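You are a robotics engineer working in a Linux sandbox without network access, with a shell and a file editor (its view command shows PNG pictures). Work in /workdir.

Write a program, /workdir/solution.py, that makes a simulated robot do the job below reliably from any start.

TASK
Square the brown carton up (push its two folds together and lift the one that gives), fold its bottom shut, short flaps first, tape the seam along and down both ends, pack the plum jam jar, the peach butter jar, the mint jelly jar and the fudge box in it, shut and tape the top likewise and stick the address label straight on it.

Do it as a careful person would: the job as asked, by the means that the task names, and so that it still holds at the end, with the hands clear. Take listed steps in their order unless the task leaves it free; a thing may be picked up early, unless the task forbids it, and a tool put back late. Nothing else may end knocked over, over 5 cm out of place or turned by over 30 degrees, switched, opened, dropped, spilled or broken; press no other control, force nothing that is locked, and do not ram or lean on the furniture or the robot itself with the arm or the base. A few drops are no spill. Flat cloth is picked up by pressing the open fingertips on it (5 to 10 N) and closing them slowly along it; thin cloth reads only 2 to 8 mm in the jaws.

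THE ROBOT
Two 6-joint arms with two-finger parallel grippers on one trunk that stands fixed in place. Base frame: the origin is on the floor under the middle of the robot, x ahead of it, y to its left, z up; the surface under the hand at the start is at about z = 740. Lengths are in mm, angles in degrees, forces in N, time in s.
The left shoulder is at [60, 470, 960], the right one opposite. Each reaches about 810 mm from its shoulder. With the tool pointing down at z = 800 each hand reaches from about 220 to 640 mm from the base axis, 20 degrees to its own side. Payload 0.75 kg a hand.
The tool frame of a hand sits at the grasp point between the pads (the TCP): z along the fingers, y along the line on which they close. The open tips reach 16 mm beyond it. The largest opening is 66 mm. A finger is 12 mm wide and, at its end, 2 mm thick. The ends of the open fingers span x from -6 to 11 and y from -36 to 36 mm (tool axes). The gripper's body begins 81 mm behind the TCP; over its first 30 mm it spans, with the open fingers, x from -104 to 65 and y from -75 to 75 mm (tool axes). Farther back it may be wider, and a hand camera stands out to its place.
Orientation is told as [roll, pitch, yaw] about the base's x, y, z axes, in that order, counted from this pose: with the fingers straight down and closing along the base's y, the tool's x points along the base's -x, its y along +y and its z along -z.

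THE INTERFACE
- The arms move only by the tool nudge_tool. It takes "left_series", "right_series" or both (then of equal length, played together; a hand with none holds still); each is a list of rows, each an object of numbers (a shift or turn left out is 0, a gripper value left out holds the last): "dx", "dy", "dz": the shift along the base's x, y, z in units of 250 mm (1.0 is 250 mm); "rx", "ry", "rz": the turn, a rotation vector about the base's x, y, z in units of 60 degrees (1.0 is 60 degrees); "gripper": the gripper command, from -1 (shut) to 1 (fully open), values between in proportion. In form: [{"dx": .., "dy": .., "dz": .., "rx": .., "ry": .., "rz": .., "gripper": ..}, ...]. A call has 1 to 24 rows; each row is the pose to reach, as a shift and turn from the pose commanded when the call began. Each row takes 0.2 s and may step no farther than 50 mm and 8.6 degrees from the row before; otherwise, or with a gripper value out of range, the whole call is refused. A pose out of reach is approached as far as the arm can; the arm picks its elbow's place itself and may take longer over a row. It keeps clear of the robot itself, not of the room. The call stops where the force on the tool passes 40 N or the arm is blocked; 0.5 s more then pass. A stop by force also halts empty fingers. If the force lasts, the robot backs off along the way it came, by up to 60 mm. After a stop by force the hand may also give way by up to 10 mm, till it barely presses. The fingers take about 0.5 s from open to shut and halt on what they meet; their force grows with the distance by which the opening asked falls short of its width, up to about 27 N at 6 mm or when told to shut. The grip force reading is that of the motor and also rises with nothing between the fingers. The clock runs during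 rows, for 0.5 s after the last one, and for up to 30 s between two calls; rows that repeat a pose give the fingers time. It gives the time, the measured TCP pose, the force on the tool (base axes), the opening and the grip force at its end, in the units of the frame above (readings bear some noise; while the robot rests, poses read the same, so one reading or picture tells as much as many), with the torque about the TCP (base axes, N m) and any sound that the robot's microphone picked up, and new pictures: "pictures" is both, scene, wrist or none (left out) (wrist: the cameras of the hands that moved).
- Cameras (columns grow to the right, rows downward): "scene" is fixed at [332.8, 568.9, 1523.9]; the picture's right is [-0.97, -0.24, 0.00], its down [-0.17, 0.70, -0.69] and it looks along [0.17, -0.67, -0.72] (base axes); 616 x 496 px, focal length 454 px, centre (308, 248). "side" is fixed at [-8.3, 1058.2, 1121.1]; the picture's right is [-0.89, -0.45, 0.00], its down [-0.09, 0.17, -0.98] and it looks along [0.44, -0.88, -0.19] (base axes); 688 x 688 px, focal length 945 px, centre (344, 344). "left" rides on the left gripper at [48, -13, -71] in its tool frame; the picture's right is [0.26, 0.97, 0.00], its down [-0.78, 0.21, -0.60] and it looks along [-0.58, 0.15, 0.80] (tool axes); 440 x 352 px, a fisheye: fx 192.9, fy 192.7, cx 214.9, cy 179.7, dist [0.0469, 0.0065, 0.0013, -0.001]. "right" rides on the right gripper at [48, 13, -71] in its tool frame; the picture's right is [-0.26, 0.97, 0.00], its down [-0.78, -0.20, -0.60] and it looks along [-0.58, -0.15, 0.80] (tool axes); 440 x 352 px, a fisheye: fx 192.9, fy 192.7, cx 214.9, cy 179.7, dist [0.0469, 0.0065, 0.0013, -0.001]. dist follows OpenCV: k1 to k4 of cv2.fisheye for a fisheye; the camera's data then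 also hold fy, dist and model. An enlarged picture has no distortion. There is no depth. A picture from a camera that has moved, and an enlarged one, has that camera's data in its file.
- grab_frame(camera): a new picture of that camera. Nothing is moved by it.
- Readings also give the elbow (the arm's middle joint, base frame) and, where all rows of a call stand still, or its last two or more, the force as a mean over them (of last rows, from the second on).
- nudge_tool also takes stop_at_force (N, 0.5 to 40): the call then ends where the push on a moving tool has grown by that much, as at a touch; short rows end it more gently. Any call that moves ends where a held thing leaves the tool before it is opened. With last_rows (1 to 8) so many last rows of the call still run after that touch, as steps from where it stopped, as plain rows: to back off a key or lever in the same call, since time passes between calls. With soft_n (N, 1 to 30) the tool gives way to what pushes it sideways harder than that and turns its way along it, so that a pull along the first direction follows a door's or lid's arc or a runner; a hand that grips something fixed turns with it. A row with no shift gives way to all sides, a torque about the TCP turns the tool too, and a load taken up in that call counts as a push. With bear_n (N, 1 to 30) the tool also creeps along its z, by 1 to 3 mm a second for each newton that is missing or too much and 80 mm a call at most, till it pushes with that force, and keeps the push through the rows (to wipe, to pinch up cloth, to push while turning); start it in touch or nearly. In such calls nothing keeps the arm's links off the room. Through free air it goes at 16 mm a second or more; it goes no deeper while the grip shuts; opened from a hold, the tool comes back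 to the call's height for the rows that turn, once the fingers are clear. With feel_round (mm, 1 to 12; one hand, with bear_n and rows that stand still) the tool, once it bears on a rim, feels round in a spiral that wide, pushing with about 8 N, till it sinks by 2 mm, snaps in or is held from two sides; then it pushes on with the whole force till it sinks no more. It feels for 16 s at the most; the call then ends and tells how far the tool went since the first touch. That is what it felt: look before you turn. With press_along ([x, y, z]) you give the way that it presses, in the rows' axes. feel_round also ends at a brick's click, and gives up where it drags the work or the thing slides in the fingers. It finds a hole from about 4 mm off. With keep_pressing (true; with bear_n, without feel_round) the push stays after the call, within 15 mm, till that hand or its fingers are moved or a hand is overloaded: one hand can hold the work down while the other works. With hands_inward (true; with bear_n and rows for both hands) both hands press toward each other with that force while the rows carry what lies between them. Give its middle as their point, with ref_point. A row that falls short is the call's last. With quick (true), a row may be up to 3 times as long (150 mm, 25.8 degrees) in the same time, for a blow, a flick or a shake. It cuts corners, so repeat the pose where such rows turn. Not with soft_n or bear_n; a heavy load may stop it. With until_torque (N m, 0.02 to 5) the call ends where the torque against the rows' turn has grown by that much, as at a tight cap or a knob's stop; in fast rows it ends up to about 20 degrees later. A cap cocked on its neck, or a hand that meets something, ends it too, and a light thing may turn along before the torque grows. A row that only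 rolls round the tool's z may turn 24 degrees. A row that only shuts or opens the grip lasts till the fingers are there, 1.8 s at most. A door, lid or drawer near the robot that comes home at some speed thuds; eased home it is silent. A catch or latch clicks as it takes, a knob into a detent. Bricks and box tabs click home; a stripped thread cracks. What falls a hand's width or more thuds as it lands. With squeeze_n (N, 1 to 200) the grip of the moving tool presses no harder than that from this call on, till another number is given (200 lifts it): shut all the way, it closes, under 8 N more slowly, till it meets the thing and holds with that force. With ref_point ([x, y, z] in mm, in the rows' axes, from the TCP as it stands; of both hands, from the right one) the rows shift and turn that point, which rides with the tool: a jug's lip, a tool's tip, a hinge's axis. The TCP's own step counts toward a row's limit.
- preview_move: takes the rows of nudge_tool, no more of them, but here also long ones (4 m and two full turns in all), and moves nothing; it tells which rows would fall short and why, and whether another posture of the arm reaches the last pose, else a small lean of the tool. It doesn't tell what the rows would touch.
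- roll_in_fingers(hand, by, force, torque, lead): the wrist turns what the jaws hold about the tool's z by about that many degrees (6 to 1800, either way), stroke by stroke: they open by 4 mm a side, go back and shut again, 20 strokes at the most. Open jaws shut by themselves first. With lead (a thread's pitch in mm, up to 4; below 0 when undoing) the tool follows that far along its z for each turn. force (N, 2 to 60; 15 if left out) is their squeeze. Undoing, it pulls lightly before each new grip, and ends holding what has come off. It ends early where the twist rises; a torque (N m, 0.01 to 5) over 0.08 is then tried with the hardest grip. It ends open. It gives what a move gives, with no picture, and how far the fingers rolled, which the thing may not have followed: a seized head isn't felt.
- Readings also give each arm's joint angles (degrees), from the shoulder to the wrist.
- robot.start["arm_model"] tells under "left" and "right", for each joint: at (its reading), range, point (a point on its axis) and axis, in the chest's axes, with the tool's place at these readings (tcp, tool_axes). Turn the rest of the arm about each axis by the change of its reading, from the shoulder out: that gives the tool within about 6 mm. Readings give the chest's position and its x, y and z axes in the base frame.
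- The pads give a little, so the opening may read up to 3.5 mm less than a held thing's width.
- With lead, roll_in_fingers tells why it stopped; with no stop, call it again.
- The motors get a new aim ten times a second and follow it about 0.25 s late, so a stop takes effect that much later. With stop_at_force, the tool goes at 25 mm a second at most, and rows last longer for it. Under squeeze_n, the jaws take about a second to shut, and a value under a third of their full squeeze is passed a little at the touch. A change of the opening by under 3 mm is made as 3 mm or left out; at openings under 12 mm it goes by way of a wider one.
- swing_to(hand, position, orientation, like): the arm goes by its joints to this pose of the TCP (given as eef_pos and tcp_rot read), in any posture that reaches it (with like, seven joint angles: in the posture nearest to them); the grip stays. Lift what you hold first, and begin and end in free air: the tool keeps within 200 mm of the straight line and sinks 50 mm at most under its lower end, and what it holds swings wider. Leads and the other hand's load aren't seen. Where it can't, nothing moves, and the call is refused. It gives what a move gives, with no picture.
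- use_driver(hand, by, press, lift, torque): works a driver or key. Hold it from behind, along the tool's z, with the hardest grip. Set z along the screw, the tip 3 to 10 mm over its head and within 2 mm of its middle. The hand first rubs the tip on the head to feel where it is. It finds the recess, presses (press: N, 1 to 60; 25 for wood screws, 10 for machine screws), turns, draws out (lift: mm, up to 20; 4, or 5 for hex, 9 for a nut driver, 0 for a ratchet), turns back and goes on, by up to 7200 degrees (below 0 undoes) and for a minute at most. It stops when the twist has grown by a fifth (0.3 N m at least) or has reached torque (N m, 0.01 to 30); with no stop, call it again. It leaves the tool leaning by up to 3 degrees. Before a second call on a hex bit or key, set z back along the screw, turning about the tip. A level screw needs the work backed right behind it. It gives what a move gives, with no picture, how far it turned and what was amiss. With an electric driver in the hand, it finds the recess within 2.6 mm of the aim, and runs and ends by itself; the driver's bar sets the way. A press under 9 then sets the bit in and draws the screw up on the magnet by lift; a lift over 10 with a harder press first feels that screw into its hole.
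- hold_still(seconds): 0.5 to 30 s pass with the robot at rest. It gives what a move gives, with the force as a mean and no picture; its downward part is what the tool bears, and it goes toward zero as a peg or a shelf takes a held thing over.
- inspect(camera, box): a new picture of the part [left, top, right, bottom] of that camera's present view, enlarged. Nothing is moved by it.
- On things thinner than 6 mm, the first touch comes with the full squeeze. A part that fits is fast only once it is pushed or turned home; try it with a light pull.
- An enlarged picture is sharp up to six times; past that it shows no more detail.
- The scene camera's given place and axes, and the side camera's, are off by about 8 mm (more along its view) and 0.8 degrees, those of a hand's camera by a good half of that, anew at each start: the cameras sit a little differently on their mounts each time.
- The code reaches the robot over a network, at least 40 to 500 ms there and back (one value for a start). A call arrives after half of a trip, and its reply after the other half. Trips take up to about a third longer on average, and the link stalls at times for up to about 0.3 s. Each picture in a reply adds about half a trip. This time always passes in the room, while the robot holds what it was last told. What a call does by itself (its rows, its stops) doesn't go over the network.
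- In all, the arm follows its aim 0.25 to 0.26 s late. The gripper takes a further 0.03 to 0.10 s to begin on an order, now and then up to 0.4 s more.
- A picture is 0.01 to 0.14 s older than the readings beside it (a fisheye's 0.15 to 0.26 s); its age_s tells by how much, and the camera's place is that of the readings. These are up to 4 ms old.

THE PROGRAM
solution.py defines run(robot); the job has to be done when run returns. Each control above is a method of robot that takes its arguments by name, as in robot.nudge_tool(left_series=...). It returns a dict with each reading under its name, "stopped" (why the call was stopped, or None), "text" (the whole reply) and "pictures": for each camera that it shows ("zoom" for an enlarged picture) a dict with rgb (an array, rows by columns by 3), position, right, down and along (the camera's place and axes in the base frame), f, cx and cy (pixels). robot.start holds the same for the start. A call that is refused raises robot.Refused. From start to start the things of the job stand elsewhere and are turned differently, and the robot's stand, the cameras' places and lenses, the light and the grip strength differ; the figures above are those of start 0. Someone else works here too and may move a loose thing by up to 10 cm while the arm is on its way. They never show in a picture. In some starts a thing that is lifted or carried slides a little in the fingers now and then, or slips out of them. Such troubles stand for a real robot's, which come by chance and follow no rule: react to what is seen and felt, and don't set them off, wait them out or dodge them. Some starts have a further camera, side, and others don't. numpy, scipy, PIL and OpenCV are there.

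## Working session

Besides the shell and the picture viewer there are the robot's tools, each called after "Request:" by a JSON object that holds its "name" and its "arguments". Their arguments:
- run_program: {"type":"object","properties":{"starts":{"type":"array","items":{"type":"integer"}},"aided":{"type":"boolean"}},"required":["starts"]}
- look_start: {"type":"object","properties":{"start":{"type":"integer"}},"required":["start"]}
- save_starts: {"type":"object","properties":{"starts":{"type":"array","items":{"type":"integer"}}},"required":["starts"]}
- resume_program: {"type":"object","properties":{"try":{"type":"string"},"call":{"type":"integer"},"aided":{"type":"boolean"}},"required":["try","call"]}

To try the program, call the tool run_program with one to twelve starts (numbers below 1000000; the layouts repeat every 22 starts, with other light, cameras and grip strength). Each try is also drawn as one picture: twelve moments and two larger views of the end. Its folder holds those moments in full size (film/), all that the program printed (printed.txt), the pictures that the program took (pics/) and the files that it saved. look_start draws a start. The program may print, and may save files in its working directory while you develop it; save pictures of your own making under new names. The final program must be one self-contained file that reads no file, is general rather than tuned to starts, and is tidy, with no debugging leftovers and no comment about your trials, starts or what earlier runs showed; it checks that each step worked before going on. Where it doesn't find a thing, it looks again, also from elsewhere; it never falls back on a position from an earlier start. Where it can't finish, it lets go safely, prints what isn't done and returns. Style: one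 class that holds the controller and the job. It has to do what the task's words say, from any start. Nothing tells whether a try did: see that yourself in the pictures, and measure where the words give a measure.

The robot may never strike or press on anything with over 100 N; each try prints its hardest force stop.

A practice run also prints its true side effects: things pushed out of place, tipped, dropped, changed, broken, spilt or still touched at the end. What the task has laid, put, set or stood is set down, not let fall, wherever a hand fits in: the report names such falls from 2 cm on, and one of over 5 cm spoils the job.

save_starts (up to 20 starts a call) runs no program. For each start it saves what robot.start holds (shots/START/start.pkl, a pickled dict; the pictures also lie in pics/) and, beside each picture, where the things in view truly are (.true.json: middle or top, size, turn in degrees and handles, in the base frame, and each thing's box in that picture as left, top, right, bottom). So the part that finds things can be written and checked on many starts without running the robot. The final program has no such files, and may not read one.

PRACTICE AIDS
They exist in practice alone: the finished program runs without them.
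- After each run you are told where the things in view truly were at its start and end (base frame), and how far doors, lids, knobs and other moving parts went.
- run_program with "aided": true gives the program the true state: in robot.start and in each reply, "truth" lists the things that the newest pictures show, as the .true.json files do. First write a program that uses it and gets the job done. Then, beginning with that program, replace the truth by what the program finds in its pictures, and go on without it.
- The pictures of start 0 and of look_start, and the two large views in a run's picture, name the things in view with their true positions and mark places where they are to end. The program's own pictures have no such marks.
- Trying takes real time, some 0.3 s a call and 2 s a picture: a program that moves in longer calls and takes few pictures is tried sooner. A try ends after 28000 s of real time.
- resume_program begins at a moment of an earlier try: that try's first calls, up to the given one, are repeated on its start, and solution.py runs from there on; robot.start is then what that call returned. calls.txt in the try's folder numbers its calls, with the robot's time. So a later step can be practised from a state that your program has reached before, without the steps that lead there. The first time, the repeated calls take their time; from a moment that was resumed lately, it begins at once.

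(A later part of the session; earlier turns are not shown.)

View /workdir/view/a.jpg

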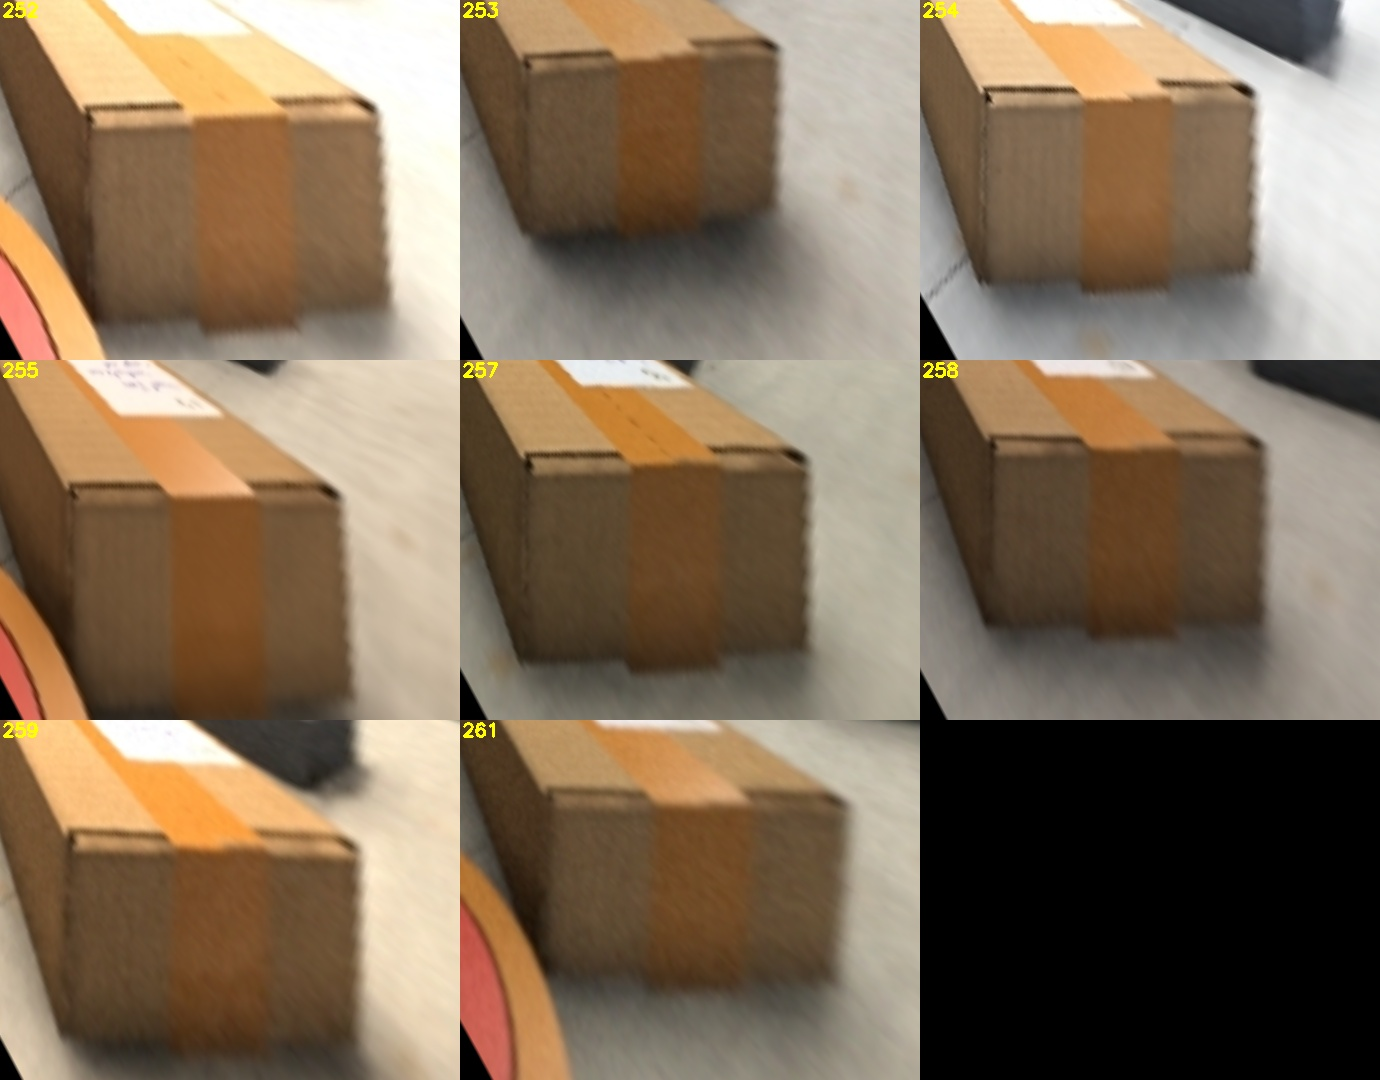

